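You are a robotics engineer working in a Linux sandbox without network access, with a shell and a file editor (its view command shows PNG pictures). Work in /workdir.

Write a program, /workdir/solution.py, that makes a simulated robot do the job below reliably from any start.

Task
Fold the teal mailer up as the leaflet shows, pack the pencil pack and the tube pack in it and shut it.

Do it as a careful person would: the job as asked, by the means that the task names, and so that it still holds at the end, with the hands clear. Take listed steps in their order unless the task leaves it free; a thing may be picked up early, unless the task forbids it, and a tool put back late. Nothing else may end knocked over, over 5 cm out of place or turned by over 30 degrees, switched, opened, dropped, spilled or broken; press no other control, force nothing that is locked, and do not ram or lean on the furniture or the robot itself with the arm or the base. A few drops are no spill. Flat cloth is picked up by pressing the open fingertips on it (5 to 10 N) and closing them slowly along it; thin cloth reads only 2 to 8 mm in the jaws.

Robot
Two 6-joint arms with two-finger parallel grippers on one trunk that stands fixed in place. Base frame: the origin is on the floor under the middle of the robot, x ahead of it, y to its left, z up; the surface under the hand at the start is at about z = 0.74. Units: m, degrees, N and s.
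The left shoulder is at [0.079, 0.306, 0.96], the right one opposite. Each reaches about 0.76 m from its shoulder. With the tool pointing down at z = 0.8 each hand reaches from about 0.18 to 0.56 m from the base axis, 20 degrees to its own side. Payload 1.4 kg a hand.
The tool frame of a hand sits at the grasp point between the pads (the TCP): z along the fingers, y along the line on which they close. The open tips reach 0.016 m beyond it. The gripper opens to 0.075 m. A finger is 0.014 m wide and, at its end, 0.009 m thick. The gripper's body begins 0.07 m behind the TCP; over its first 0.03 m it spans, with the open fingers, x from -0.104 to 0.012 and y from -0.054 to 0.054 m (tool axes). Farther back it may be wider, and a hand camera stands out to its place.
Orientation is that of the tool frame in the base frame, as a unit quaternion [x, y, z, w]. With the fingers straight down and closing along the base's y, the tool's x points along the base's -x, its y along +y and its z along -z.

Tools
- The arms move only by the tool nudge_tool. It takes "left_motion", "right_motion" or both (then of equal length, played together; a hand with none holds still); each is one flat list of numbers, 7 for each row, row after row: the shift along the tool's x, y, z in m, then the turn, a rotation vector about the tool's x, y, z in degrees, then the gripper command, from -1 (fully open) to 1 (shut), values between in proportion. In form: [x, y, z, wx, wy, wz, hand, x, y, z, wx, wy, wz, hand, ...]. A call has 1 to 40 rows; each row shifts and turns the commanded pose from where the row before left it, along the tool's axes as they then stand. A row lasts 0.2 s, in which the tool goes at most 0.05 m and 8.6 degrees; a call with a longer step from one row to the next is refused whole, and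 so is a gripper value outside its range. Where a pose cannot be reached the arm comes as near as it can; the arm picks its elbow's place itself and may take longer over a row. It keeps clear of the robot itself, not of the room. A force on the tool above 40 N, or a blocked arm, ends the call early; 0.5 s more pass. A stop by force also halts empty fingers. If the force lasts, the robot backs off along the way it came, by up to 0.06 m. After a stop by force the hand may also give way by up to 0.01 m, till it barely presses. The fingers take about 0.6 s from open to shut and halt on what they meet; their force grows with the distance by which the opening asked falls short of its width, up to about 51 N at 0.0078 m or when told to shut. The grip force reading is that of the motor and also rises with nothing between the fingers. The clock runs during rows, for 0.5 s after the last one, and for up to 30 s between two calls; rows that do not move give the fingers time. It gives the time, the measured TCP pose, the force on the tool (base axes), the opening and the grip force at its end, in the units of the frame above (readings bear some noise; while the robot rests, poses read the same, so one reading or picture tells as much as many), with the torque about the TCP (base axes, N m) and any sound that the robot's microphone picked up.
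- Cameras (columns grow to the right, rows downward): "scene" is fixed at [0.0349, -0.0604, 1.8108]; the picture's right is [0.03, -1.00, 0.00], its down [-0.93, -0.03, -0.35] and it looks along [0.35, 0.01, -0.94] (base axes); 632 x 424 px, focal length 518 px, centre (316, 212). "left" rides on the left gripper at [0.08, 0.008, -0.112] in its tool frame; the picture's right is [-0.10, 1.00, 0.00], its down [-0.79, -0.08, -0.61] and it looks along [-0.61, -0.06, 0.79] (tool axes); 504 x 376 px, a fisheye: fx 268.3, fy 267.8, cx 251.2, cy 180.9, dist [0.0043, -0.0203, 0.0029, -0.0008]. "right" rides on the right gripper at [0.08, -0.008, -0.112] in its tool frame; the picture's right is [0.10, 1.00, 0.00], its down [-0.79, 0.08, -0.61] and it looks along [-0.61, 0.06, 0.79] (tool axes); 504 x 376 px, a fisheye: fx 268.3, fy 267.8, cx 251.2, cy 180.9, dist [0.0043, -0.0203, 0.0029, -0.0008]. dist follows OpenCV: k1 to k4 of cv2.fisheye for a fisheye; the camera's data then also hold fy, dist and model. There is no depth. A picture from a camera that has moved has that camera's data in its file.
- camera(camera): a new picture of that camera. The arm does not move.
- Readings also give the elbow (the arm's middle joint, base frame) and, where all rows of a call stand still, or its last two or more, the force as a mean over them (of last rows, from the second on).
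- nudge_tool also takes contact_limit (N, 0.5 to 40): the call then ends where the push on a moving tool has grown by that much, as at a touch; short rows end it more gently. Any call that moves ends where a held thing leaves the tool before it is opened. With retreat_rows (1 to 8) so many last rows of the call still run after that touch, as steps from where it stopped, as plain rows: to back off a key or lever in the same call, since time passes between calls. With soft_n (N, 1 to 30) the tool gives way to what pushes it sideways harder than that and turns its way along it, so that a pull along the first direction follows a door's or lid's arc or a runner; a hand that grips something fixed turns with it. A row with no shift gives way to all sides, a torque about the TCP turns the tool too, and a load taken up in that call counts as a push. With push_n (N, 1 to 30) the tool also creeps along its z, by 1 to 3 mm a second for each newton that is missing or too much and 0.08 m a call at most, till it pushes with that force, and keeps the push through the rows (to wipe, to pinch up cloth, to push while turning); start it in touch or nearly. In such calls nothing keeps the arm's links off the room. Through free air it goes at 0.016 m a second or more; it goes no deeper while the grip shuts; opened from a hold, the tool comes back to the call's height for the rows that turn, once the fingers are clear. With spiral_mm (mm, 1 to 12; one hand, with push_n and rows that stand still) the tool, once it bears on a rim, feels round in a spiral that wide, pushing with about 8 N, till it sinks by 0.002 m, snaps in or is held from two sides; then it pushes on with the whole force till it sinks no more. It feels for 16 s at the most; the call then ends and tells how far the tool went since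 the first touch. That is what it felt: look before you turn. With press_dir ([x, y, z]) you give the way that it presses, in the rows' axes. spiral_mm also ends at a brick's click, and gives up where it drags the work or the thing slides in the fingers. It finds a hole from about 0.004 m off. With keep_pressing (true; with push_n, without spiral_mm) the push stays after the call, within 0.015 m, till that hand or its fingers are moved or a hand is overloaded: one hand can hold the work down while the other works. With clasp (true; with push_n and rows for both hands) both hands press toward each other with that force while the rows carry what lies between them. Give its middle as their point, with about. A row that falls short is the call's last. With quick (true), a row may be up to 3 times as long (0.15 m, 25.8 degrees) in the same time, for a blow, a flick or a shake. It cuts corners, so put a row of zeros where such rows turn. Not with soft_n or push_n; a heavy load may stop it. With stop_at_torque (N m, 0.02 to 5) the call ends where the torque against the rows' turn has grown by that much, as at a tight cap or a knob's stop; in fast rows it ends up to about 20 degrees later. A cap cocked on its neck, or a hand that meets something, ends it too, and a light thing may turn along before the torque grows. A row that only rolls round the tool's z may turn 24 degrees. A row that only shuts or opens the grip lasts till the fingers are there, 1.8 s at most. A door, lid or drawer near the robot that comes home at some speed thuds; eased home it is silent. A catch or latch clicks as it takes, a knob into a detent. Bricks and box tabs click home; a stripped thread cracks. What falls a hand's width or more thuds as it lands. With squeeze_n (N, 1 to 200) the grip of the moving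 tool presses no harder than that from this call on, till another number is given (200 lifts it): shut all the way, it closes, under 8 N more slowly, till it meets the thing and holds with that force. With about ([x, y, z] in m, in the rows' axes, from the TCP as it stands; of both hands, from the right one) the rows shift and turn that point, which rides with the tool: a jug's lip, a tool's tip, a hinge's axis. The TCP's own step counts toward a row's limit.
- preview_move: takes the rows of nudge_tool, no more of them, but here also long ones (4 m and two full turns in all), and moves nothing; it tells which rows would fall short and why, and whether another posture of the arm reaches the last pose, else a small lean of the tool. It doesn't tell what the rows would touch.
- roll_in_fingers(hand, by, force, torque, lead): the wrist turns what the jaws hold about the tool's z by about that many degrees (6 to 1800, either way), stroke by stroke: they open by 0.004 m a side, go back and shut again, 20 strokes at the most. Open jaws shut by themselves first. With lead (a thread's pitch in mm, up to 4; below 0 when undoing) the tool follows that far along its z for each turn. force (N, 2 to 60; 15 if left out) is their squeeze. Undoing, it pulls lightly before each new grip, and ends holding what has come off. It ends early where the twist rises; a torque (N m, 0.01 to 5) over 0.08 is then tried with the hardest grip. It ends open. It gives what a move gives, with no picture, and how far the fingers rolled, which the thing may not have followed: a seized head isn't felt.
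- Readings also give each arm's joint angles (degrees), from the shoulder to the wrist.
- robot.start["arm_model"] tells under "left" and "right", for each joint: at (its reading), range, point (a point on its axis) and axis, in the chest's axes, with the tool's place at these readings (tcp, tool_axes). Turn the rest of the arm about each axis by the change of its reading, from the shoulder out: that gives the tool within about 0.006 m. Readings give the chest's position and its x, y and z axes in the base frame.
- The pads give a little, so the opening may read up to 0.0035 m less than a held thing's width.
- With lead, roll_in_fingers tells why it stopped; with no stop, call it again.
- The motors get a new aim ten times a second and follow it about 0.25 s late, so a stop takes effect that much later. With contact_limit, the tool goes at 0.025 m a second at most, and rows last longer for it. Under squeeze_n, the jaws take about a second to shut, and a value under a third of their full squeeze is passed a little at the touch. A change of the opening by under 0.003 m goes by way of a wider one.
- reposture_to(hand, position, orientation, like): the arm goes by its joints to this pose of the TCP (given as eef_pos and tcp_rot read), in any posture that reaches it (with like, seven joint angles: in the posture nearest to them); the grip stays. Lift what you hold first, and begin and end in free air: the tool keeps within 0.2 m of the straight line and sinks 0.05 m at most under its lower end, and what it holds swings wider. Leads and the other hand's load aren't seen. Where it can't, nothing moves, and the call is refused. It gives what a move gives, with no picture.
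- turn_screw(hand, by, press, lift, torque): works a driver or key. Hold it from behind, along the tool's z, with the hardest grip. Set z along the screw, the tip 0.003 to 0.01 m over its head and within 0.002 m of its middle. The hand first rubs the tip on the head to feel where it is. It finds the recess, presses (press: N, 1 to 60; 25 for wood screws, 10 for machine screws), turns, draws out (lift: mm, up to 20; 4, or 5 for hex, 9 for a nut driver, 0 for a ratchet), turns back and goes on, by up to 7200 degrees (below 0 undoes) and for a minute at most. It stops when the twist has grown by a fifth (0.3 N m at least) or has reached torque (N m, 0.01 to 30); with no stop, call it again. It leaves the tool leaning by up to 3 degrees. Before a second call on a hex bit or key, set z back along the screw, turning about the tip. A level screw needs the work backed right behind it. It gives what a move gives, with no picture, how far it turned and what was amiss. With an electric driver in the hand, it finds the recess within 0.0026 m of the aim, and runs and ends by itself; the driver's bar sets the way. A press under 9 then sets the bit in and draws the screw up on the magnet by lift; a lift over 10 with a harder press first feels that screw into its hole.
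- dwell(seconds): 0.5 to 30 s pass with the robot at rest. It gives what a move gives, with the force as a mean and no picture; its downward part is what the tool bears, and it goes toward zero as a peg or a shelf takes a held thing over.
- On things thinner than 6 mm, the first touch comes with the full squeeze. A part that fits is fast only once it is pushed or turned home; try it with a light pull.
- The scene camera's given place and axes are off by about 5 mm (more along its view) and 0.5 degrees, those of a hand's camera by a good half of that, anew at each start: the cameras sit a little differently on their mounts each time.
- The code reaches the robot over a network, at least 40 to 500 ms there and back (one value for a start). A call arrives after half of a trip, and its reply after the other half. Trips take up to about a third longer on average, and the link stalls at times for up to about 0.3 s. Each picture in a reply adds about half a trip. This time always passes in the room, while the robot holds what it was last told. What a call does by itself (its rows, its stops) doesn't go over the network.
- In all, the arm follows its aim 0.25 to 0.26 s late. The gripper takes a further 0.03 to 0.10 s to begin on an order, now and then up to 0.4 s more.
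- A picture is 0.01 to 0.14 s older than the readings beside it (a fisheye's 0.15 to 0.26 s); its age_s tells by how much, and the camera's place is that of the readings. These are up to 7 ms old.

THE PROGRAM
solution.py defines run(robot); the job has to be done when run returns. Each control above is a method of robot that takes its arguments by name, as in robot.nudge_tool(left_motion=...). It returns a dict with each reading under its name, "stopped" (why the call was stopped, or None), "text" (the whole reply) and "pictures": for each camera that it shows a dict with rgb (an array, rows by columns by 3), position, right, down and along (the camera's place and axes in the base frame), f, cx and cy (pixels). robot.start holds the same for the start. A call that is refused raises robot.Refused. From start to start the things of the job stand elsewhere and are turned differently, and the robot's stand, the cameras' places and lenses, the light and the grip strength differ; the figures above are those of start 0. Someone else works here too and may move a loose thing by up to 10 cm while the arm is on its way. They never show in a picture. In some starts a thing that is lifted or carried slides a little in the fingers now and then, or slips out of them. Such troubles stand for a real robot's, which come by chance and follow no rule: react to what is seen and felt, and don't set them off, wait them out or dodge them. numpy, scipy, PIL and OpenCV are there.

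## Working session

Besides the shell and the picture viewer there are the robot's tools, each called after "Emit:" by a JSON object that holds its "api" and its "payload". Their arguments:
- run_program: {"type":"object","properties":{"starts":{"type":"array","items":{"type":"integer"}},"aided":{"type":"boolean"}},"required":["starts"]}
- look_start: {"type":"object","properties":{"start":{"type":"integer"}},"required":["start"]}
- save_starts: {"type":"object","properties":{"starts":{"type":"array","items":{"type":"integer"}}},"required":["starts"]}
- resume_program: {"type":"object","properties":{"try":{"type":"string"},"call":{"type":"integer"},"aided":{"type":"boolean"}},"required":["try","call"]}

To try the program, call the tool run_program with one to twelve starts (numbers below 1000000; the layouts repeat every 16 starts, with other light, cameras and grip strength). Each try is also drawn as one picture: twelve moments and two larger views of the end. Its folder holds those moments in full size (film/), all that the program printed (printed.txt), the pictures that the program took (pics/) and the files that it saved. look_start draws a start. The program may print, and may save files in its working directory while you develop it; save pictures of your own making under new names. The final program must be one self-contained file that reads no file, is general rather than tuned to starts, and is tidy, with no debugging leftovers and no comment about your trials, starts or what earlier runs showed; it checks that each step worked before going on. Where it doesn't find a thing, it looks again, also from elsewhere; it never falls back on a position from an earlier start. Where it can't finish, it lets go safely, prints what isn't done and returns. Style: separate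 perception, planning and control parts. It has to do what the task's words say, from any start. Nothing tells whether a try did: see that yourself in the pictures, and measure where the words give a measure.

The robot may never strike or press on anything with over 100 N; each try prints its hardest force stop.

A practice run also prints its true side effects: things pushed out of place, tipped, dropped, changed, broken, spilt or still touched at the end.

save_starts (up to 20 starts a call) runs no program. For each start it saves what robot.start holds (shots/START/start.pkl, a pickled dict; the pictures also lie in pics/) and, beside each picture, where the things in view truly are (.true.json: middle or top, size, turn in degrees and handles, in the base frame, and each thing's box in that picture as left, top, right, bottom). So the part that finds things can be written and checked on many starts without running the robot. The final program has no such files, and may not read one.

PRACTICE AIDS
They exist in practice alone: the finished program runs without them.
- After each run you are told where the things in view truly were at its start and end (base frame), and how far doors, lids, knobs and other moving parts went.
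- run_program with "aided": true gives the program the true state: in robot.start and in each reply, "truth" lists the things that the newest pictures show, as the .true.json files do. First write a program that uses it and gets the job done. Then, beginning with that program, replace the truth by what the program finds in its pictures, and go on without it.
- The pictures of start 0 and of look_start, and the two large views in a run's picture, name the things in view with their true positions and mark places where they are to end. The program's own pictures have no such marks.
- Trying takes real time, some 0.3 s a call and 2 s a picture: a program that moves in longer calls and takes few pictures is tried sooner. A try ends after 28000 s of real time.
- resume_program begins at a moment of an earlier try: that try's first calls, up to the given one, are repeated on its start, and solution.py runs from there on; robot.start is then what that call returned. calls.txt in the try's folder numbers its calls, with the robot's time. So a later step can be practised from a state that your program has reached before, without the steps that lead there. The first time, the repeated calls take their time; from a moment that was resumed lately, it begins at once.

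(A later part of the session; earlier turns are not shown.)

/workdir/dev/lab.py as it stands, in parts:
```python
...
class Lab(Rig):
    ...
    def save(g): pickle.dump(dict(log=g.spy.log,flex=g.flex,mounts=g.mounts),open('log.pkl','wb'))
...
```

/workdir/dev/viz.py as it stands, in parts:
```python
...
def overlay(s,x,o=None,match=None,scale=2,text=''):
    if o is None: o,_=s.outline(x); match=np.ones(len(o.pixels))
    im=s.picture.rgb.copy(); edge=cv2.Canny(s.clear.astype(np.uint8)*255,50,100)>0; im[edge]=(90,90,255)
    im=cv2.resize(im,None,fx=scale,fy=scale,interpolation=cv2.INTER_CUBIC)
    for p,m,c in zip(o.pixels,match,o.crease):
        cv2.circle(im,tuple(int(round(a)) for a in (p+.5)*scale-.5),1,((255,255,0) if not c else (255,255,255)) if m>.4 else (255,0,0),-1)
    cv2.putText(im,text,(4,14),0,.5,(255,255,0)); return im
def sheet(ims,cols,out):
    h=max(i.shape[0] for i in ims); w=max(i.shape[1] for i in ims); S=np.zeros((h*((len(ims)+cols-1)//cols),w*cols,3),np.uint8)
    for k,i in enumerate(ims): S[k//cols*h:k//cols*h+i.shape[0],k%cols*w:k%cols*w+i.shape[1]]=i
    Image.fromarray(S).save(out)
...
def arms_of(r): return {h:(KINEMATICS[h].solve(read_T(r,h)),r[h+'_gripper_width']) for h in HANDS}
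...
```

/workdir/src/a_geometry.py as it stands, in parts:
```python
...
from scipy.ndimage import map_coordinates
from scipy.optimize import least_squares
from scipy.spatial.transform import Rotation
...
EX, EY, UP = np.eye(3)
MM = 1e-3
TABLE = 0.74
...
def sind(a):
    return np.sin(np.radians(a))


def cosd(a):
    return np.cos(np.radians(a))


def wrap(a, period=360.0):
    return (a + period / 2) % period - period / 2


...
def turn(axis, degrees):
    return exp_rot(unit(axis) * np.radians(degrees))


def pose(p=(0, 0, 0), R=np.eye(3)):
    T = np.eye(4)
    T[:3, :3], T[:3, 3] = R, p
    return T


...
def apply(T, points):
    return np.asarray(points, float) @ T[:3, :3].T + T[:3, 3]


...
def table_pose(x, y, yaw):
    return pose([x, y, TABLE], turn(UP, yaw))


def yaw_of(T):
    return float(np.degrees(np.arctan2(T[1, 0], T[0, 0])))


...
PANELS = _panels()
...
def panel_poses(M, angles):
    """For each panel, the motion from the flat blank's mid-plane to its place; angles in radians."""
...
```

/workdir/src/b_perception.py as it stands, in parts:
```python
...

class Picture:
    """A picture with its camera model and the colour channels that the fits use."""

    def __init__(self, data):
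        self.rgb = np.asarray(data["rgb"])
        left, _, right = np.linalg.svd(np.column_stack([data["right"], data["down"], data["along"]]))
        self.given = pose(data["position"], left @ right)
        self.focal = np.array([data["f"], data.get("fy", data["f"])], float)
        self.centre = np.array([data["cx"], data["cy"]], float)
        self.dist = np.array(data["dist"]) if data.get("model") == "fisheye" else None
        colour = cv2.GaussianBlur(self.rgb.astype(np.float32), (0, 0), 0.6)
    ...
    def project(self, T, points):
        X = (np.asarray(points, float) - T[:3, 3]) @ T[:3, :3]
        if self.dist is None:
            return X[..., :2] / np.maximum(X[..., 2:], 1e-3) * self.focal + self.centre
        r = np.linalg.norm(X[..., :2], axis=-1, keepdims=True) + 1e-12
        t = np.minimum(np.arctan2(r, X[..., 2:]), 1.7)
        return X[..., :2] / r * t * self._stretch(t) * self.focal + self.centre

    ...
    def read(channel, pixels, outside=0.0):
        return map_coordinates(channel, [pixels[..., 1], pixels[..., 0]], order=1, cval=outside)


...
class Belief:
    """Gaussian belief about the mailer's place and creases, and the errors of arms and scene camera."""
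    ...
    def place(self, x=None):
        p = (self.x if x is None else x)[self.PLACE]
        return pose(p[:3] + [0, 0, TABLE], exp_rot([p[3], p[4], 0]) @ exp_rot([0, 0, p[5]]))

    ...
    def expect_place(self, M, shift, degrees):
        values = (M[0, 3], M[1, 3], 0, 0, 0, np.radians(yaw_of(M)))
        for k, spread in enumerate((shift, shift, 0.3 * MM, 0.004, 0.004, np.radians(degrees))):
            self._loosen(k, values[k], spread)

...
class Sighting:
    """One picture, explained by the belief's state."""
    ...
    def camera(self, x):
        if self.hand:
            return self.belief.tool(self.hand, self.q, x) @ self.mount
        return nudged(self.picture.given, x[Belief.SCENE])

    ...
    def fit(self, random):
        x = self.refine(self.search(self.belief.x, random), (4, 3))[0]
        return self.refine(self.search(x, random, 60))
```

Emit:
{"api": "resume_program", "payload": {"try": "062_start11", "call": 140, "aided": true}}

```text
start 11: the program ran to its end; ended at 342 s after 21 calls; force stops 0; side effects: none; picture: runs/069_start11/film.png
truly, at the start (base frame, m): teal mailer middle [0.42, -0.096, 0.741], turned -115.0 degrees; pencil pack middle [0.562, 0.269, 0.748], turned -137.0 degrees; teal mailer inside top [0.424, -0.098, 0.743], turned -115.0 degrees; tube pack middle [0.618, -0.369, 0.748], turned 166.0 degrees; teal mailer right inner wall middle [0.343, -0.26, 0.741], turned to -0.0 degrees (shut 90.0, open 0.0); teal mailer right wall top middle [0.356, -0.232, 0.741], turned to -0.0 degrees (shut 90.0, open 0.0); teal mailer right outer wall middle [0.37, -0.202, 0.741], turned to -0.0 degrees (shut 90.0, open 0.0); teal mailer right back ear middle [0.446, -0.227, 0.741], turned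 to 0.0 degrees (shut 90.0, open 0.0); teal mailer right front ear middle [0.303, -0.159, 0.741], turned to -0.0 degrees (shut 90.0, open 0.0); teal mailer right lid wing middle [0.523, -0.253, 0.741], turned to 0.0 degrees (shut 90.0, open 0.0)
truly, at the end (base frame, m): teal mailer middle [0.407, 0.005, 0.741], turned -92.0 degrees; pencil pack middle [0.562, 0.269, 0.748], turned -137.0 degrees; teal mailer inside top [0.41, 0.005, 0.743], turned -92.0 degrees; tube pack middle [0.618, -0.369, 0.748], turned 166.0 degrees; teal mailer left wall top middle [0.409, 0.09, 0.8], turned to 80.6 degrees (shut 90.0, open 0.0); teal mailer right wall top middle [0.404, -0.08, 0.8], turned to 81.4 degrees (shut 90.0, open 0.0); teal mailer left outer wall middle [0.409, 0.094, 0.771], turned to 89.5 degrees (shut 90.0, open 0.0); teal mailer left inner wall middle [0.409, 0.086, 0.772], turned to 98.6 degrees (shut 90.0, open 0.0); teal mailer right outer wall middle [0.404, -0.083, 0.771], turned to 89.5 degrees (shut 90.0, open 0.0); teal mailer right inner wall middle [0.404, -0.076, 0.772], turned to 97.8 degrees (shut 90.0, open 0.0); teal mailer left back ear middle [0.441, 0.089, 0.772], turned to 89.4 degrees (shut 90.0, open 0.0); teal mailer left lid wing middle [0.507, 0.1, 0.83], turned to 0.2 degrees (shut 90.0, open 0.0); teal mailer right lid wing middle [0.502, -0.096, 0.83], turned to 1.0 degrees (shut 90.0, open 0.0); teal mailer right back ear middle [0.436, -0.081, 0.772], turned to 89.4 degrees (shut 90.0, open 0.0); teal mailer front wall middle [0.353, 0.007, 0.77], turned to 86.7 degrees (shut 90.0, open 0.0); teal mailer back wall middle [0.461, 0.003, 0.77], turned to 83.2 degrees (shut 90.0, open 0.0)
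truly, parts that move: teal mailer right inner wall turns from 90 (shut) to 0 (open) degrees: -0 at the start, -0 to 105.5 on the way, 97.8 at the end; teal mailer right wall top turns from 90 (shut) to 0 (open) degrees: -0 at the start, -0 to 81.4 on the way, 81.4 at the end; teal mailer right outer wall turns from 90 (shut) to 0 (open) degrees: -0 at the start, -0 to 89.7 on the way, 89.5 at the end; teal mailer right back ear turns from 90 (shut) to 0 (open) degrees: 0 at the start, 0 to 89.4 on the way, 89.4 at the end; teal mailer right front ear turns from 90 (shut) to 0 (open) degrees: -0 at the start, -0 to 89.4 on the way, 89.4 at the end; teal mailer right lid wing turns from 90 (shut) to 0 (open) degrees: 0 at the start, 0 to 1 on the way, 1 at the end; teal mailer left wall top turns from 90 (shut) to 0 (open) degrees: 74.9 at the start, 74.9 to 80.6 on the way, 80.6 at the end; teal mailer left front ear turns from 90 (shut) to 0 (open) degrees: 89.4 at the start, 89.4 to 89.4 on the way, 89.4 at the end
6 5 -92] back=83 back ear+=89* back ear-=89 front=87 front ear+=89 front ear-=89 inner+=106 inner-=102 outer+=90* outer-=90 top+=74 top-=78 |L[-81 -4 60] e[0 -4 -2] F[1 1 10] w0 g39
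   EXTRA {'heard': 'click'}
146 press 15 t314 [406 5 -92] back=83 back ear+=89* back ear-=89 front=87 front ear+=89 front ear-=89 inner+=106 inner-=99 outer+=90* outer-=90 top+=74 top-=80 |L[-82 -6 58] e[-1 -6 -4] F[-0 -0 17] w0 g39
147 press 20 t316 [406 5 -92]tilt1 back=83 back ear+=89* back ear-=89 front=87 front ear+=89 front ear-=89 inner+=106 inner-=99 outer+=90* outer-=90 top+=74 top-=80 |L[-84 -8 56] e[-3 -8 -6] F[1 -0 21] w0 g40
148 press 26 t317 [406 5 -92]tilt1 back=83 back ear+=89* back ear-=89 front=87 front ear+=89 front ear-=89 inner+=106 inner-=99 outer+=90* outer-=90 top+=74 top-=81 |L[-84 -11 50] e[-3 -11 -12] F[-0 1 25] w0 g40
149 off t319 [406 5 -92] back=83 back ear+=89* back ear-=89 front=87 front ear+=89* front ear-=89 inner+=106 inner-=99 outer+=90* outer-=90 top+=74 top-=81 |L[-80 -1 109] e[1 -1 -1] F[-1 0 -1] w0 g40
   look right 192 0.92 local [-0 0 -0] [-0.5 -0.1 -0.1]
   EXTRA {'heard': 'click'}
154 press 5 t331 [406 5 -92] back=83 back ear+=89 back ear-=89* front=87 front ear+=89* front ear-=89 inner+=99 inner-=99 outer+=90 outer-=90 top+=81 top-=81 |R[80 -2 62] e[-1 -2 0] F[1 -1 8] w0 g39
155 press 10 t332 [406 5 -92] back=83 back ear+=89 back ear-=89* front=87 front ear+=89* front ear-=89 inner+=99 inner-=99 outer+=90 outer-=90 top+=81 top-=81 |R[80 -2 62] e[-1 -2 -0] F[-1 0 12] w0 g40
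156 press 15 t333 [406 5 -92] back=83 back ear+=89 back ear-=89* front=87 front ear+=89* front ear-=89 inner+=99 inner-=99 outer+=90 outer-=90 top+=81 top-=81 |R[81 -2 61] e[-0 -2 -1] F[1 -0 18] w0 g39
157 press 20 t334 [406 5 -92] back=83 back ear+=89 back ear-=89* front=87 front ear+=89* front ear-=89 inner+=98 inner-=99 outer+=90 outer-=90 top+=81 top-=81 |R[83 -5 59] e[2 -5 -3] F[0 -1 21] w0 g39
158 press 26 t335 [406 5 -92]tilt1 back=83 back ear+=89 back ear-=89* front=87 front ear+=89* front ear-=89 inner+=98 inner-=99 outer+=90 outer-=90 top+=81 top-=81 |R[85 -8 54] e[4 -8 -8] F[0 -0 26] w0 g40
159 off t338 [407 5 -92] back=83 back ear+=89 back ear-=89* front=87 front ear+=89* front ear-=89 inner+=98 inner-=99 outer+=90 outer-=90* top+=81 top-=81 |R[79 -1 109] e[-2 -0 -1] F[0 1 -1] w0 g39
161 end t342 [407 5 -92] back=83* back ear+=89 back ear-=89 front=87 front ear+=89* front ear-=89 inner+=98 inner-=99 lid=-46* outer+=90 outer-=90 top+=81 top-=81 tuck=11*
```

Emit:
{"api": "save_starts", "payload": {"starts": [16,17,18,19,20,21,22,23,24,25,26,27,28,29,30,31]}}

```text
shots/16: start.pkl, pics/000_scene.true.json, pics/000_right.true.json, pics/000_left.true.json
shots/17: start.pkl, pics/000_scene.true.json, pics/000_right.true.json, pics/000_left.true.json
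shots/18: start.pkl, pics/000_scene.true.json, pics/000_right.true.json, pics/000_left.true.json
shots/19: start.pkl, pics/000_scene.true.json, pics/000_right.true.json, pics/000_left.true.json
shots/20: start.pkl, pics/000_scene.true.json, pics/000_right.true.json, pics/000_left.true.json
shots/21: start.pkl, pics/000_scene.true.json, pics/000_right.true.json, pics/000_left.true.json
shots/22: start.pkl, pics/000_scene.true.json, pics/000_right.true.json, pics/000_left.true.json
shots/23: start.pkl, pics/000_scene.true.json, pics/000_right.true.json, pics/000_left.true.json
shots/24: start.pkl, pics/000_scene.true.json, pics/000_right.true.json, pics/000_left.true.json
shots/25: start.pkl, pics/000_scene.true.json, pics/000_right.true.json, pics/000_left.true.json
shots/26: start.pkl, pics/000_scene.true.json, pics/000_right.true.json, pics/000_left.true.json
shots/27: start.pkl, pics/000_scene.true.json, pics/000_right.true.json, pics/000_left.true.json
shots/28: start.pkl, pics/000_scene.true.json, pics/000_right.true.json, pics/000_left.true.json
shots/29: start.pkl, pics/000_scene.true.json, pics/000_right.true.json, pics/000_left.true.json
shots/30: start.pkl, pics/000_scene.true.json, pics/000_right.true.json, pics/000_left.true.json
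shots/31: start.pkl, pics/000_scene.true.json, pics/000_right.true.json, pics/000_left.true.json
```

```bash
cd /workdir; python - <<'E'
import pickle,numpy as np,json
np.set_printoptions(precision=2,suppress=True)
for k in range(16):
    s=pickle.load(open(f'shots/{k}/start.pkl','rb')); p=s['pictures']['scene']
    print(k,np.array(p['position']),np.array(p['along']),round(p['f']),np.array(s['left_eef_pos']),np.array(s['right_eef_pos']))
E
cat tmp/packs.py | head -30; ls runs | tr '\n' ' '; du -sh runs
```

```text
0 [ 0.03 -0.06  1.81] [ 0.35  0.01 -0.94] 518 [0.3  0.39 0.95] [ 0.25 -0.6   0.95]
1 [ 0.21 -0.17  1.77] [ 0.33  0.11 -0.94] 554 [0.33 0.26 0.95] [ 0.36 -0.48  0.95]
2 [ 0.04 -0.17  2.13] [ 0.28  0.14 -0.95] 582 [0.35 0.19 0.95] [ 0.33 -0.52  0.95]
3 [ 0.22 -0.04  1.83] [ 0.19  0.01 -0.98] 501 [0.36 0.16 0.95] [ 0.27 -0.45  0.95]
4 [ 0.22 -0.19  1.79] [ 0.29  0.08 -0.95] 545 [0.31 0.12 0.95] [ 0.32 -0.53  0.96]
5 [ 0.31 -0.06  1.86] [ 0.09 -0.19 -0.98] 370 [ 0.28 -0.    0.95] [ 0.23 -0.61  0.95]
6 [ 0.08 -0.41  2.15] [ 0.25  0.32 -0.91] 582 [0.27 0.45 1.01] [ 0.32 -0.54  0.96]
7 [ 0.17 -0.08  1.73] [ 0.25  0.16 -0.96] 534 [0.34 0.2  0.95] [ 0.33 -0.08  0.95]
8 [ 0.02 -0.21  1.8 ] [ 0.34  0.14 -0.93] 559 [0.27 0.04 0.99] [ 0.27 -0.58  0.95]
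9 [0.03 0.01 1.49] [ 0.58  0.04 -0.81] 279 [0.23 0.5  1.03] [ 0.29 -0.42  0.99]
10 [0.24 0.02 1.86] [ 0.23  0.04 -0.97] 535 [0.2  0.52 1.  ] [ 0.3  -0.39  0.95]
11 [ 0.18 -0.    1.86] [ 0.28 -0.04 -0.96] 464 [0.36 0.48 0.95] [ 0.24 -0.5   0.97]
12 [ 0.19 -0.32  1.79] [ 0.27  0.32 -0.91] 573 [0.32 0.09 0.96] [ 0.3  -0.55  0.95]
13 [ 0.2  -0.07  1.87] [ 0.27  0.05 -0.96] 532 [0.3  0.4  0.95] [ 0.25 -0.59  0.96]
14 [ 0.28 -0.01  1.83] [ 0.16 -0.11 -0.98] 534 [0.27 0.05 0.95] [ 0.24 -0.49  0.99]
15 [0.02 0.24 2.06] [ 0.23 -0.16 -0.96] 530 [0.31 0.13 0.99] [ 0.36 -0.17  0.95]
import sys,json,glob; sys.path.insert(0,'/workdir/dev')
from clear import *
for k in range(16):
    d=json.load(open(glob.glob(f'/workdir/shots/{k}/pics/*scene.true.json')[0]))
    things=d if isinstance(d,list) else d.get('things',d)
    out=[]
    for t in things:
        if 'pack' in t['name']:
            c=np.array(t['centre']); h='left' if c[1]>0 else 'right'; best=(-99,)
            for s in (1,-1):
                ax=np.array([cosd(t['yaw']),sind(t['yaw']),0])*s
                for b in (-40,-25,-10,0,10,25):
                    for cl in (0,-8,8):
                        R=turn(ax,cl)@frame(-UP,ax)@turn(EY,b); m=min(ease(h,pose(c+UP*z-R[:,2]*TIP,R)) for z in (0,.06))
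                        sc=min(m,15)-abs(cl)*.5-abs(b)*.05
                        if sc>best[0]: best=(sc,m,s,b,cl)
            M=table_pose(*LAY[k]); loc=apply(inverse(M),c)
            out.append('%s (%.3f %.3f %4.0f) size %s d%.2f m%.0f b%d cl%d |'%(t['name'][:4],*c[:2],t['yaw'],f0(np.array(t['size'])*1e3),np.linalg.norm(loc[:2]),best[1],best[3],best[4]))
    print(k,*out)
print(things[1])
002_start4 003_start3 004_start3 005_start3 006_start3 007_start6 008_start1 008_start6 009_start6 010_start1 010_start6 011_start6 012_start6 013_start6 014_start6 015_start6 016_start6 017_start6 018_start6 019_start6 020_start6 021_start6 022_start6 023_start3 024_start3 025_start3 026_start3 027_start3 028_start3 029_start3 030_start3 031_start3 032_start3 033_start3 034_start6 035_start11 036_start6 037_start11 038_start11 039_start11 040_start11 041_start11 042_start11 043_start11 044_start11 045_start11 046_start11 047_start11 048_start11 049_start11 050_start11 051_start11 052_start11 053_start11 054_start11 055_start11 056_start11 057_start11 058_start11 059_start11 060_start11 061_start11 062_start11 063_start11 064_start11 065_start11 066_start11 067_start11 068_start11 069_start11 631M	runs
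```

```bash
cd /workdir; mkdir -p old && cp -r src old/src && cp -r dev old/dev; cat > src/b1_finding.py <<'E'
from b_perception import *


class Chart:
    """A picture redrawn as a plan of the things at one height."""

    def __init__(self, sighting, height, step, middle=(0.47, 0.0), half=(0.39, 0.8)):
        self.picture, self.camera = sighting.picture, sighting.camera(sighting.belief.x)
        self.height, self.step, self.origin = height, step, np.subtract(middle, half)
        xs, ys = (np.arange(0, 2 * h, step) + o for h, o in zip(half, self.origin))
        self.points = np.stack([*np.meshgrid(xs, ys, indexing="ij"), np.full((len(xs), len(ys)), height)], -1)
        self.pixels = self.picture.project(self.camera, self.points).astype(np.float32)
        self.seen = self.draw(sighting.clear) > 0.99

    def draw(self, channel):
        return cv2.remap(channel.astype(np.float32), self.pixels, None, cv2.INTER_LINEAR)

    def cells(self, points):
        """The columns and rows that these points cover."""
        eye = self.camera[:3, 3]
        cast_down = eye + (points - eye) * (eye[2] - self.height) / np.maximum(eye[2] - points[..., 2:], 0.02)
        return ((cast_down[..., :2] - self.origin) / self.step)[..., ::-1]

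    def without(self, polygon):
        blocked = np.zeros(self.seen.shape, np.uint8)
        if len(polygon):
            cv2.fillConvexPoly(blocked, np.round((polygon - self.origin) / self.step)[:, ::-1].astype(np.int32), 1)
        return self.seen & (blocked == 0)


def fill(shape, polygons):
    mask = np.zeros(shape, np.uint8)
    for polygon in polygons:
        cv2.fillPoly(mask, [np.round(np.clip(polygon, -2000, 2000) * 8).astype(np.int32)], 1, shift=3)
    return mask


def locate_mailer(sighting, angles, leaflet):
    """Where a mailer with these creases best covers the teal of a picture, and the share that it covers."""
    chart = Chart(sighting, TABLE, 4 * MM)
    teal = chart.draw(sighting.picture.teal) > TEAL
    votes = (np.where(teal, 1, -1) * chart.without(leaflet)).astype(np.float32)
    size = 2 * int(0.3 / chart.step) + 1
    near = cv2.boxFilter(np.maximum(votes, 0), -1, (size // 3, size // 3), borderType=cv2.BORDER_CONSTANT)
    spot = chart.points[np.unravel_index(near.argmax(), near.shape)]
    for _ in range(2):
        best = (-np.inf,)
        for yaw in range(-180, 180, 4):
            poses = panel_poses(table_pose(*spot[:2], yaw), angles)
            shape = fill((size, size), [chart.cells(apply(T, panel.outline)) - chart.cells(spot) + size // 2
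                                        for T, panel in zip(poses, PANELS)])
            score = cv2.filter2D(votes, -1, shape.astype(np.float32), borderType=cv2.BORDER_CONSTANT)
            best = max(best, (score.max(), yaw, score.argmax(), shape.sum()))
        spot = chart.points.reshape(-1, 3)[best[2]]
    return table_pose(*spot[:2], best[1]), best[0] / best[3]


def find_leaflet(sighting):
    """The table area that the leaflet stands on or leans over, from its teal drawings."""
    chart, belief = Chart(sighting, TABLE, 4 * MM, (0.65, 0), (0.45, 0.8)), sighting.belief
    poses = panel_poses(belief.place(), belief.x[Belief.ANGLES])
    mailer = fill(chart.seen.shape, [chart.cells(apply(T, panel.outline)) for T, panel in zip(poses, PANELS)])
    rest = (chart.draw(sighting.picture.teal) > 0.22) & chart.seen & (cv2.dilate(mailer, np.ones((7, 7))) == 0)
    rest = cv2.morphologyEx(rest.astype(np.uint8), cv2.MORPH_OPEN, np.ones((4, 4)))
    count, labels = cv2.connectedComponents(cv2.dilate(rest, np.ones((25, 25))))
    if count < 2:
        return np.zeros((0, 2))
    drawings = chart.points[(labels == 1 + np.bincount(labels[rest > 0])[1:].argmax()) & (rest > 0), :2]
    grown = (drawings[:, None] + 0.035 * np.array([[cosd(a), sind(a)] for a in range(0, 360, 30)])).reshape(-1, 2)
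    return grown[ConvexHull(grown).vertices]


def find_table_edge(sighting):
    """How far ahead the table begins: the farthest long straight border before the robot."""
    chart = Chart(sighting, TABLE, 4 * MM, (0.23, 0), (0.15, 0.6))
    colour = np.log(chart.draw(sighting.picture.rgb) + 12)
    usable = chart.seen & (cv2.dilate(chart.draw(sighting.picture.teal), np.ones((3, 3))) < 0.2)
    change = abs(colour[4:] - colour[:-4]).max(2)
    for row in reversed(range(len(change))):
        both = usable[row] & usable[row + 4]
        if both.sum() > 30 and np.median(change[row, both]) > 0.12:
            return float(chart.points[row, 0, 0])
    return float(chart.points[0, 0, 0])


class Pack:
    """One of the things to be packed: its size, and how much a colour looks like its top."""

    def __init__(self, name, size, likeness, contrast):
        self.name, self.size, self.likeness, self.contrast = name, np.array(size) * MM, likeness, contrast


PACKS = [Pack("pencil pack", (100, 40, 17), lambda c: (c[..., 0] - c[..., 2]) / (c.mean(-1) + 60), 0.3),
         Pack("tube pack", (72, 38, 17), lambda c: np.log(c.min(-1) + 60), 0.08)]


def find_pack(sighting, pack, base, leaflet, near=None, radius=0.15):
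    """The pose of a pack lying at the height base, from the four sides of its top, and how clear they are."""
    step = 1.5 * MM if near is not None else 2.5 * MM
    window = () if near is None else (near[:2], (radius, radius))
    chart = Chart(sighting, base + pack.size[2], step, *window)
    usable = chart.without(leaflet).astype(np.float32)
    look = pack.likeness(chart.draw(sighting.picture.rgb)).astype(np.float32)
    span = np.arange(-int(0.065 / step), int(0.065 / step) + 1) * step
    grid = np.stack(np.meshgrid(span, span, indexing="ij"), -1)

    def score(yaw, rows=slice(None), columns=slice(None)):
        local = grid @ turn(UP, yaw)[:2, :2]
        sides = []
        for axis, sense in ((0, 1), (0, -1), (1, 1), (1, -1)):
            out = sense * local[..., axis] - pack.size[axis] / 2
            kernel = -out * np.exp(-0.5 * (out / (1.4 * step)) ** 2) * (abs(local[..., 1 - axis]) < pack.size[1 - axis] / 2 - 2 * MM)
            inner, outer = (np.maximum(k, 0) / np.maximum(k, 0).sum() for k in (kernel, -kernel))
            fall = cv2.filter2D(look[rows, columns], -1, inner - outer)
            sides.append(np.tanh(fall / pack.contrast) * (cv2.filter2D(usable[rows, columns], -1, inner + outer) > 1.9))
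        return np.mean(sides, 0) * 0.6 + np.min(sides, 0) * 0.4

    scores = np.array([score(yaw) for yaw in range(0, 180, 6)])
    k, row, column = np.unravel_index(scores.argmax(), scores.shape)
    reach = len(span) // 2 + 5
    rows, columns = slice(max(row - reach, 0), row + reach), slice(max(column - reach, 0), column + reach)
    fine = np.array([score(6 * k + d, rows, columns) for d in range(-6, 7)])
    weights = np.maximum(fine - 0.95 * fine.max(), 0) + 1e-12 * (fine == fine.max())
    yaw = 6 * k + np.average(np.arange(-6, 7), weights=weights.sum((1, 2)))
    middle = np.average(chart.points[rows, columns].reshape(-1, 3), 0, weights.sum(0).ravel())
    return pose([*middle[:2], base], turn(UP, yaw)), float(fine.max())
E
sed -i 's/^from scipy.optimize import least_squares/from scipy.optimize import least_squares\nfrom scipy.spatial import ConvexHull/' src/a_geometry.py
python - <<'E'
import re
s=open('/workdir/src/b_perception.py').read()
s=s.replace('''

class Picture:''','''
TEAL = 0.3


class Picture:''',1)
open('/workdir/src/b_perception.py','w').write(s)
E
cat > dev/t_find.py <<'E'
import sys,pickle,json,time; sys.path.insert(0,'/workdir/dev')
from viz import *
from b1_finding import *
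ims=[]
for k in map(int,sys.argv[1:]):
    s=pickle.load(open(f'/workdir/shots/{k}/start.pkl','rb')); T={t['name']:t for t in json.load(open(f'/workdir/shots/{k}/pics/000_scene.true.json'))['things']}
    b=Belief(); S=Sighting(b,Picture(s['pictures']['scene']),arms_of(s)); t0=time.time()
    M,q=locate_mailer(S,np.zeros(16),[]); t1=time.time(); b.expect_place(M,.01,4); x,P,o,m=S.fit(np.random.default_rng(0)); b.x,b.P=x,P; t2=time.time()
    leaf=find_leaflet(S); edge=find_table_edge(S); t=T['teal mailer']; M=b.place()
    out='%d q%.2f e[%.0f %.0f %.1f] m%.2f leaf %.2f edge %.2f'%(k,q,*(M[:2,3]-t['centre'][:2])*1e3,wrap(yaw_of(M)-t['yaw']),(m>.4).mean(),leaf[:,0].min() if len(leaf) else 0,edge)
    im=overlay(S,x,o,m,1,str(k)); cam=S.camera(x); pl=lambda P,c,z=TABLE: cv2.polylines(im,[S.picture.project(cam,np.c_[P,np.full(len(P),z)]).astype(np.int32)],True,c)
    pl(leaf,(255,0,0)); pl(np.array([[edge,-.6],[edge,.6]]),(255,0,255))
    for p in PACKS:
        X,q=find_pack(S,p,TABLE,leaf); t=T.get(p.name)
        out+=' | %s q%.2f'%(p.name[:3],q)+(' e[%.0f %.0f %.0f]'%(*(X[:2,3]-t['centre'][:2])*1e3,wrap(yaw_of(X)-t['yaw'],180)) if t else ' hidden')
        pl(apply(X,np.array([[1,1,0],[1,-1,0],[-1,-1,0],[-1,1,0]])*p.size/2)[:,:2],(0,0,255),TABLE+.017)
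    print(out,'t %.1f %.1f %.1f'%(t1-t0,t2-t1,time.time()-t2),flush=True); ims.append(cv2.resize(im,None,fx=.75,fy=.75,interpolation=cv2.INTER_AREA))
sheet(ims,4,'/workdir/tmp/find%s.png'%sys.argv[1])
E
export OMP_NUM_THREADS=1 OPENBLAS_NUM_THREADS=1; python dev/t_find.py $(seq 0 15) > tmp/f0.txt & python dev/t_find.py $(seq 16 31) > tmp/f1.txt; wait; cat tmp/f0.txt tmp/f1.txt
```

```text
0 q0.90 e[-10 -1 -0.4] m0.97 leaf 0.66 edge 0.24 | pen q0.94 e[-13 -3 -0] | tub q0.99 e[-11 1 -0] t 4.7 0.7 29.0
1 q0.85 e[-2 2 -0.6] m0.98 leaf 0.72 edge 0.30 | pen q0.92 e[-1 -5 -3] | tub q1.00 e[-7 -1 2] t 5.1 0.7 28.5
2 q0.85 e[5 7 0.3] m0.92 leaf 0.60 edge 0.20 | pen q0.27 e[-261 -297 -69] | tub q1.00 e[3 7 -3] t 5.2 1.0 29.2
3 q0.86 e[-2 5 1.0] m0.98 leaf 0.66 edge 0.25 | pen q0.24 e[46 -491 -37] | tub q1.00 e[-0 7 0] t 4.2 0.8 27.9
4 q0.90 e[3 -7 -0.0] m0.98 leaf 0.69 edge 0.25 | pen q0.30 e[38 -28 -17] | tub q1.00 e[3 -6 -3] t 4.2 0.7 28.3
5 q0.91 e[8 1 -0.4] m0.96 leaf 0.71 edge 0.31 | pen q0.91 e[9 -1 1] | tub q1.00 e[7 -0 3] t 4.0 0.8 28.1
6 q0.86 e[-10 -4 -0.3] m0.97 leaf 0.65 edge 0.24 | pen q0.90 e[-14 -7 1] | tub q1.00 e[-9 -4 -0] t 4.1 0.8 28.4
7 q0.59 e[-6 -1 0.0] m0.92 leaf 0.58 edge 0.16 | pen q0.21 e[72 -197 71] | tub q0.93 e[304 404 86] t 4.0 0.5 28.6
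8 q0.86 e[-1 -3 -0.2] m0.98 leaf 0.64 edge 0.20 | pen q0.28 e[-24 31 12] | tub q1.00 e[-2 -3 -4] t 4.1 0.7 29.2
9 q0.83 e[-1 14 0.2] m0.93 leaf 0.74 edge 0.30 | pen q0.78 e[-6 10 -4] | tub q1.00 e[-0 17 -1] t 4.0 0.7 27.5
10 q0.87 e[2 -2 -0.6] m0.98 leaf 0.66 edge 0.25 | pen q0.94 e[0 -3 0] | tub q1.00 e[1 -3 1] t 4.0 0.7 27.5
11 q0.89 e[-2 -8 0.2] m0.97 leaf 0.70 edge 0.30 | pen q0.94 e[-9 -11 -0] | tub q1.00 e[0 -6 2] t 4.0 0.7 27.4
12 q0.89 e[-2 3 0.4] m0.98 leaf 0.64 edge 0.25 | pen q0.24 e[38 -467 -14] | tub q1.00 e[-1 6 -3] t 4.1 0.7 29.5
13 q0.83 e[3 -3 -0.1] m0.97 leaf 0.72 edge 0.30 | pen q0.94 e[2 -6 -0] | tub q1.00 e[2 -4 1] t 4.3 0.8 28.5
14 q0.71 e[6 5 0.6] m0.98 leaf 0.67 edge 0.26 | pen q0.24 e[178 -415 7] | tub q1.00 e[7 6 -1] t 4.0 0.6 27.1
15 q0.62 e[2 -8 -0.0] m0.96 leaf 0.60 edge 0.18 | pen q0.20 e[98 -469 -76] | tub q0.98 e[416 367 83] t 4.1 0.7 27.8
16 q0.89 e[-3 -4 -0.1] m0.97 leaf 0.67 edge 0.24 | pen q0.95 e[-7 -6 -0] | tub q0.99 e[-1 -3 -0] t 4.6 0.8 28.6
17 q0.90 e[-7 -11 0.5] m0.97 leaf 0.72 edge 0.29 | pen q0.93 e[-11 -11 -0] | tub q1.00 e[-6 -11 2] t 4.1 0.7 29.3
18 q0.18 e[-10 -61 -34.9] m0.39 leaf 0.91 edge 0.23 | pen q0.64 e[12 -2 4] | tub q0.91 e[255 409 21] t 5.2 0.7 28.7
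19 q0.88 e[-8 3 0.4] m0.98 leaf 0.65 edge 0.24 | pen q0.24 e[38 -494 -38] | tub q1.00 e[-8 4 0] t 4.3 0.7 28.6
20 q0.87 e[-2 -5 0.5] m0.97 leaf 0.69 edge 0.25 | pen q0.93 e[-5 -8 -1] | tub q1.00 e[1 -4 -3] t 4.4 0.7 27.6
21 q0.67 e[-2 -2 -0.5] m0.96 leaf 0.70 edge 0.30 | pen q0.93 e[-1 -2 0] | tub q0.99 e[-2 -3 2] t 4.5 0.6 28.6
22 q0.89 e[-9 13 0.1] m0.98 leaf 0.66 edge 0.24 | pen q0.94 e[-14 10 0] | tub q1.00 e[-7 13 0] t 4.2 0.7 30.0
23 q0.87 e[6 5 -0.5] m0.86 leaf 0.59 edge 0.18 | pen q0.24 e[-100 -401 -37] | tub q1.00 e[4 5 1] t 4.0 0.6 28.6
24 q0.88 e[3 -6 -0.2] m0.97 leaf 0.64 edge 0.20 | pen q0.25 e[133 -471 -76] | tub q1.00 e[2 -7 -4] t 4.4 0.7 27.8
25 q0.86 e[-11 2 0.3] m0.98 leaf 0.72 edge 0.29 | pen q0.94 e[-14 1 0] | tub q1.00 e[-10 3 -1] t 4.0 0.7 27.2
26 q0.87 e[14 -5 -0.4] m0.97 leaf 0.67 edge 0.26 | pen q0.92 e[10 -7 0] | tub q1.00 e[14 -5 1] t 4.0 0.7 27.2
27 q0.93 e[-1 -1 -0.6] m0.97 leaf 0.70 edge 0.30 | pen q0.95 e[-3 -3 -1] | tub q1.00 e[-3 -1 2] t 4.0 0.7 27.3
28 q0.85 e[-0 -8 -0.4] m0.95 leaf 0.65 edge 0.25 | pen q0.24 e[38 -476 -14] | tub q1.00 e[-1 -8 -3] t 4.1 0.6 29.3
29 q0.88 e[-1 4 -0.2] m0.98 leaf 0.71 edge 0.30 | pen q0.95 e[-0 2 -0] | tub q1.00 e[-2 4 1] t 5.1 1.0 30.3
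30 q0.84 e[1 2 0.1] m0.98 leaf 0.66 edge 0.25 | pen q0.24 e[168 -418 6] | tub q1.00 e[-1 3 -1] t 4.0 0.6 27.0
31 q0.82 e[-6 1 0.1] m0.96 leaf 0.59 edge 0.16 | pen q0.25 e[-11 -5 9] | tub q0.98 e[453 382 -78] t 4.3 1.0 27.3
```

View /workdir/tmp/find16.png

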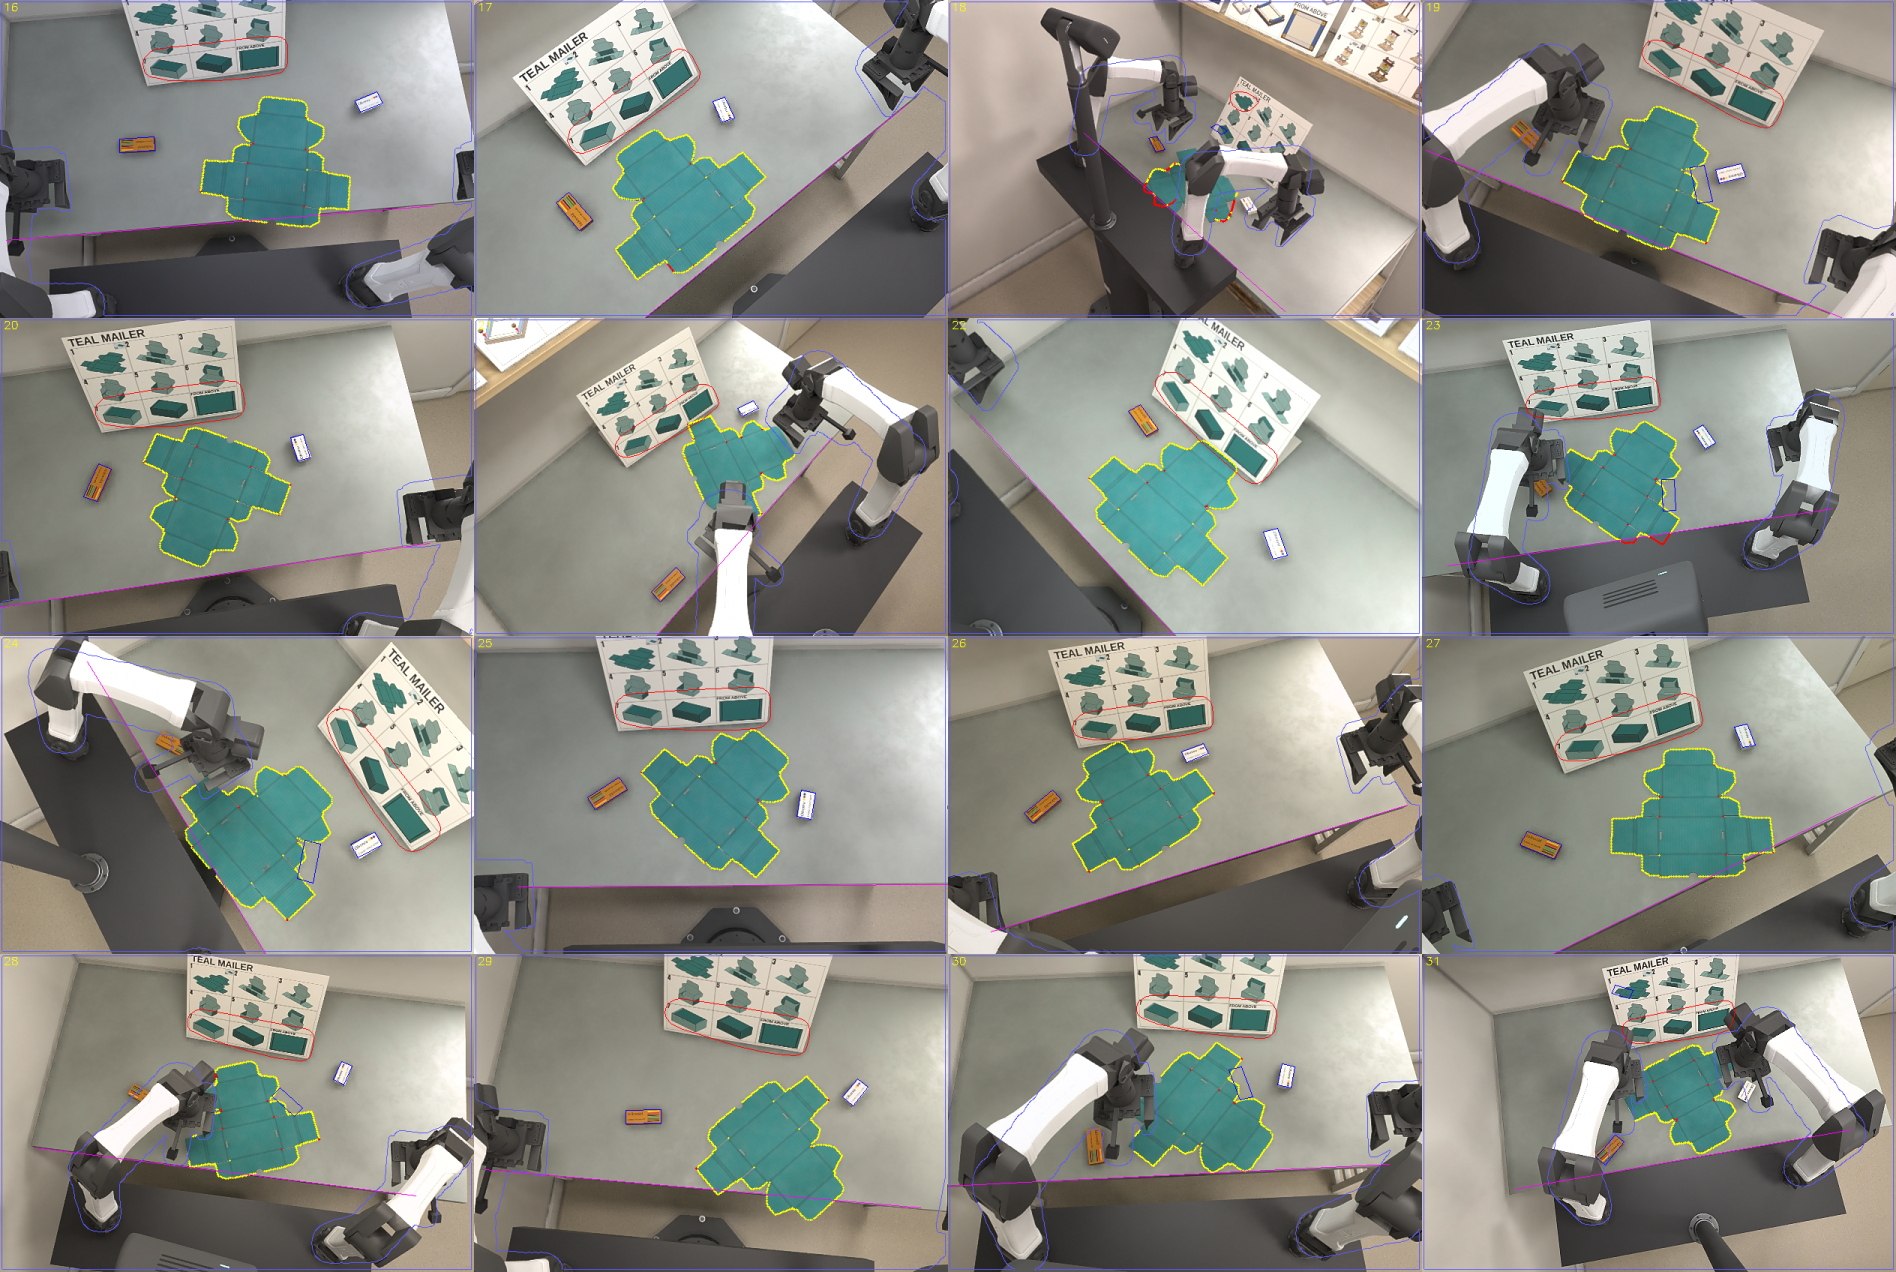

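```bash
cd /workdir; python - <<'E'
import pickle,numpy as np
from PIL import Image,ImageDraw
np.set_printoptions(precision=2,suppress=True)
W=Image.new('RGB',(504*4,376*2))
for i,k in enumerate((18,23,31,21)):
    s=pickle.load(open(f'shots/{k}/start.pkl','rb'))
    for j,c in enumerate(('left','right')):
        im=Image.fromarray(np.asarray(s['pictures'][c]['rgb'])); ImageDraw.Draw(im).text((3,3),f'{k} {c} {np.array(s[c+"_eef_pos"])}',fill=(255,0,0)); W.paste(im,((i%2*2+j)*504,i//2*376))
W.save('tmp/a.png')
for k in range(16,32):
    s=pickle.load(open(f'shots/{k}/start.pkl','rb')); p=s['pictures']['scene']
    print(k,np.array(p['position']),np.array(p['along']),round(p['f']),np.array(s['left_eef_pos']),np.array(s['right_eef_pos']))
E
```

```text
16 [ 0.18 -0.04  1.85] [ 0.21 -0.02 -0.98] 523 [0.3  0.39 0.95] [ 0.25 -0.6   0.95]
17 [0.15 0.24 1.81] [ 0.31 -0.25 -0.92] 568 [0.24 0.5  0.97] [ 0.28 -0.43  0.97]
18 [-0.47 -0.91  2.02] [ 0.49  0.56 -0.67] 582 [0.32 0.11 0.99] [ 0.27 -0.46  0.97]
19 [ 0.15 -0.13  1.8 ] [ 0.28  0.11 -0.95] 534 [0.36 0.17 0.95] [ 0.27 -0.45  0.97]
20 [ 0.25 -0.06  1.86] [ 0.22 -0.03 -0.97] 532 [0.27 0.46 0.98] [ 0.26 -0.47  1.  ]
21 [0.24 0.13 1.77] [ 0.26 -0.28 -0.93] 427 [ 0.28 -0.01  0.96] [ 0.35 -0.4   0.95]
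22 [ 0.2  -0.32  1.79] [ 0.3   0.3  -0.91] 560 [0.27 0.45 0.98] [ 0.25 -0.48  1.01]
23 [ 0.02 -0.03  2.09] [ 0.25 -0.04 -0.97] 582 [0.32 0.23 0.98] [ 0.28 -0.43  0.95]
24 [ 0.18 -0.28  1.8 ] [ 0.17  0.26 -0.95] 547 [0.27 0.03 0.95] [ 0.22 -0.5   0.99]
25 [0.27 0.1  1.89] [ 0.22 -0.   -0.98] 582 [0.22 0.5  1.01] [ 0.37 -0.47  0.95]
26 [0.07 0.14 1.8 ] [ 0.36 -0.11 -0.93] 519 [0.2  0.52 1.01] [ 0.3  -0.39  0.97]
27 [0.11 0.14 1.83] [ 0.38 -0.18 -0.91] 578 [0.36 0.48 0.95] [ 0.24 -0.49  1.02]
28 [ 0.06 -0.07  2.12] [ 0.27  0.03 -0.96] 582 [0.32 0.1  0.95] [ 0.24 -0.48  0.99]
29 [ 0.23 -0.04  1.88] [ 0.24  0.02 -0.97] 542 [0.3  0.4  0.95] [ 0.25 -0.59  0.95]
30 [ 0.05 -0.03  1.77] [ 0.35 -0.02 -0.94] 502 [0.32 0.08 0.95] [ 0.24 -0.49  0.99]
31 [0.18 0.09 1.75] [ 0.16 -0.03 -0.99] 373 [0.36 0.17 0.95] [ 0.36 -0.17  0.95]
```

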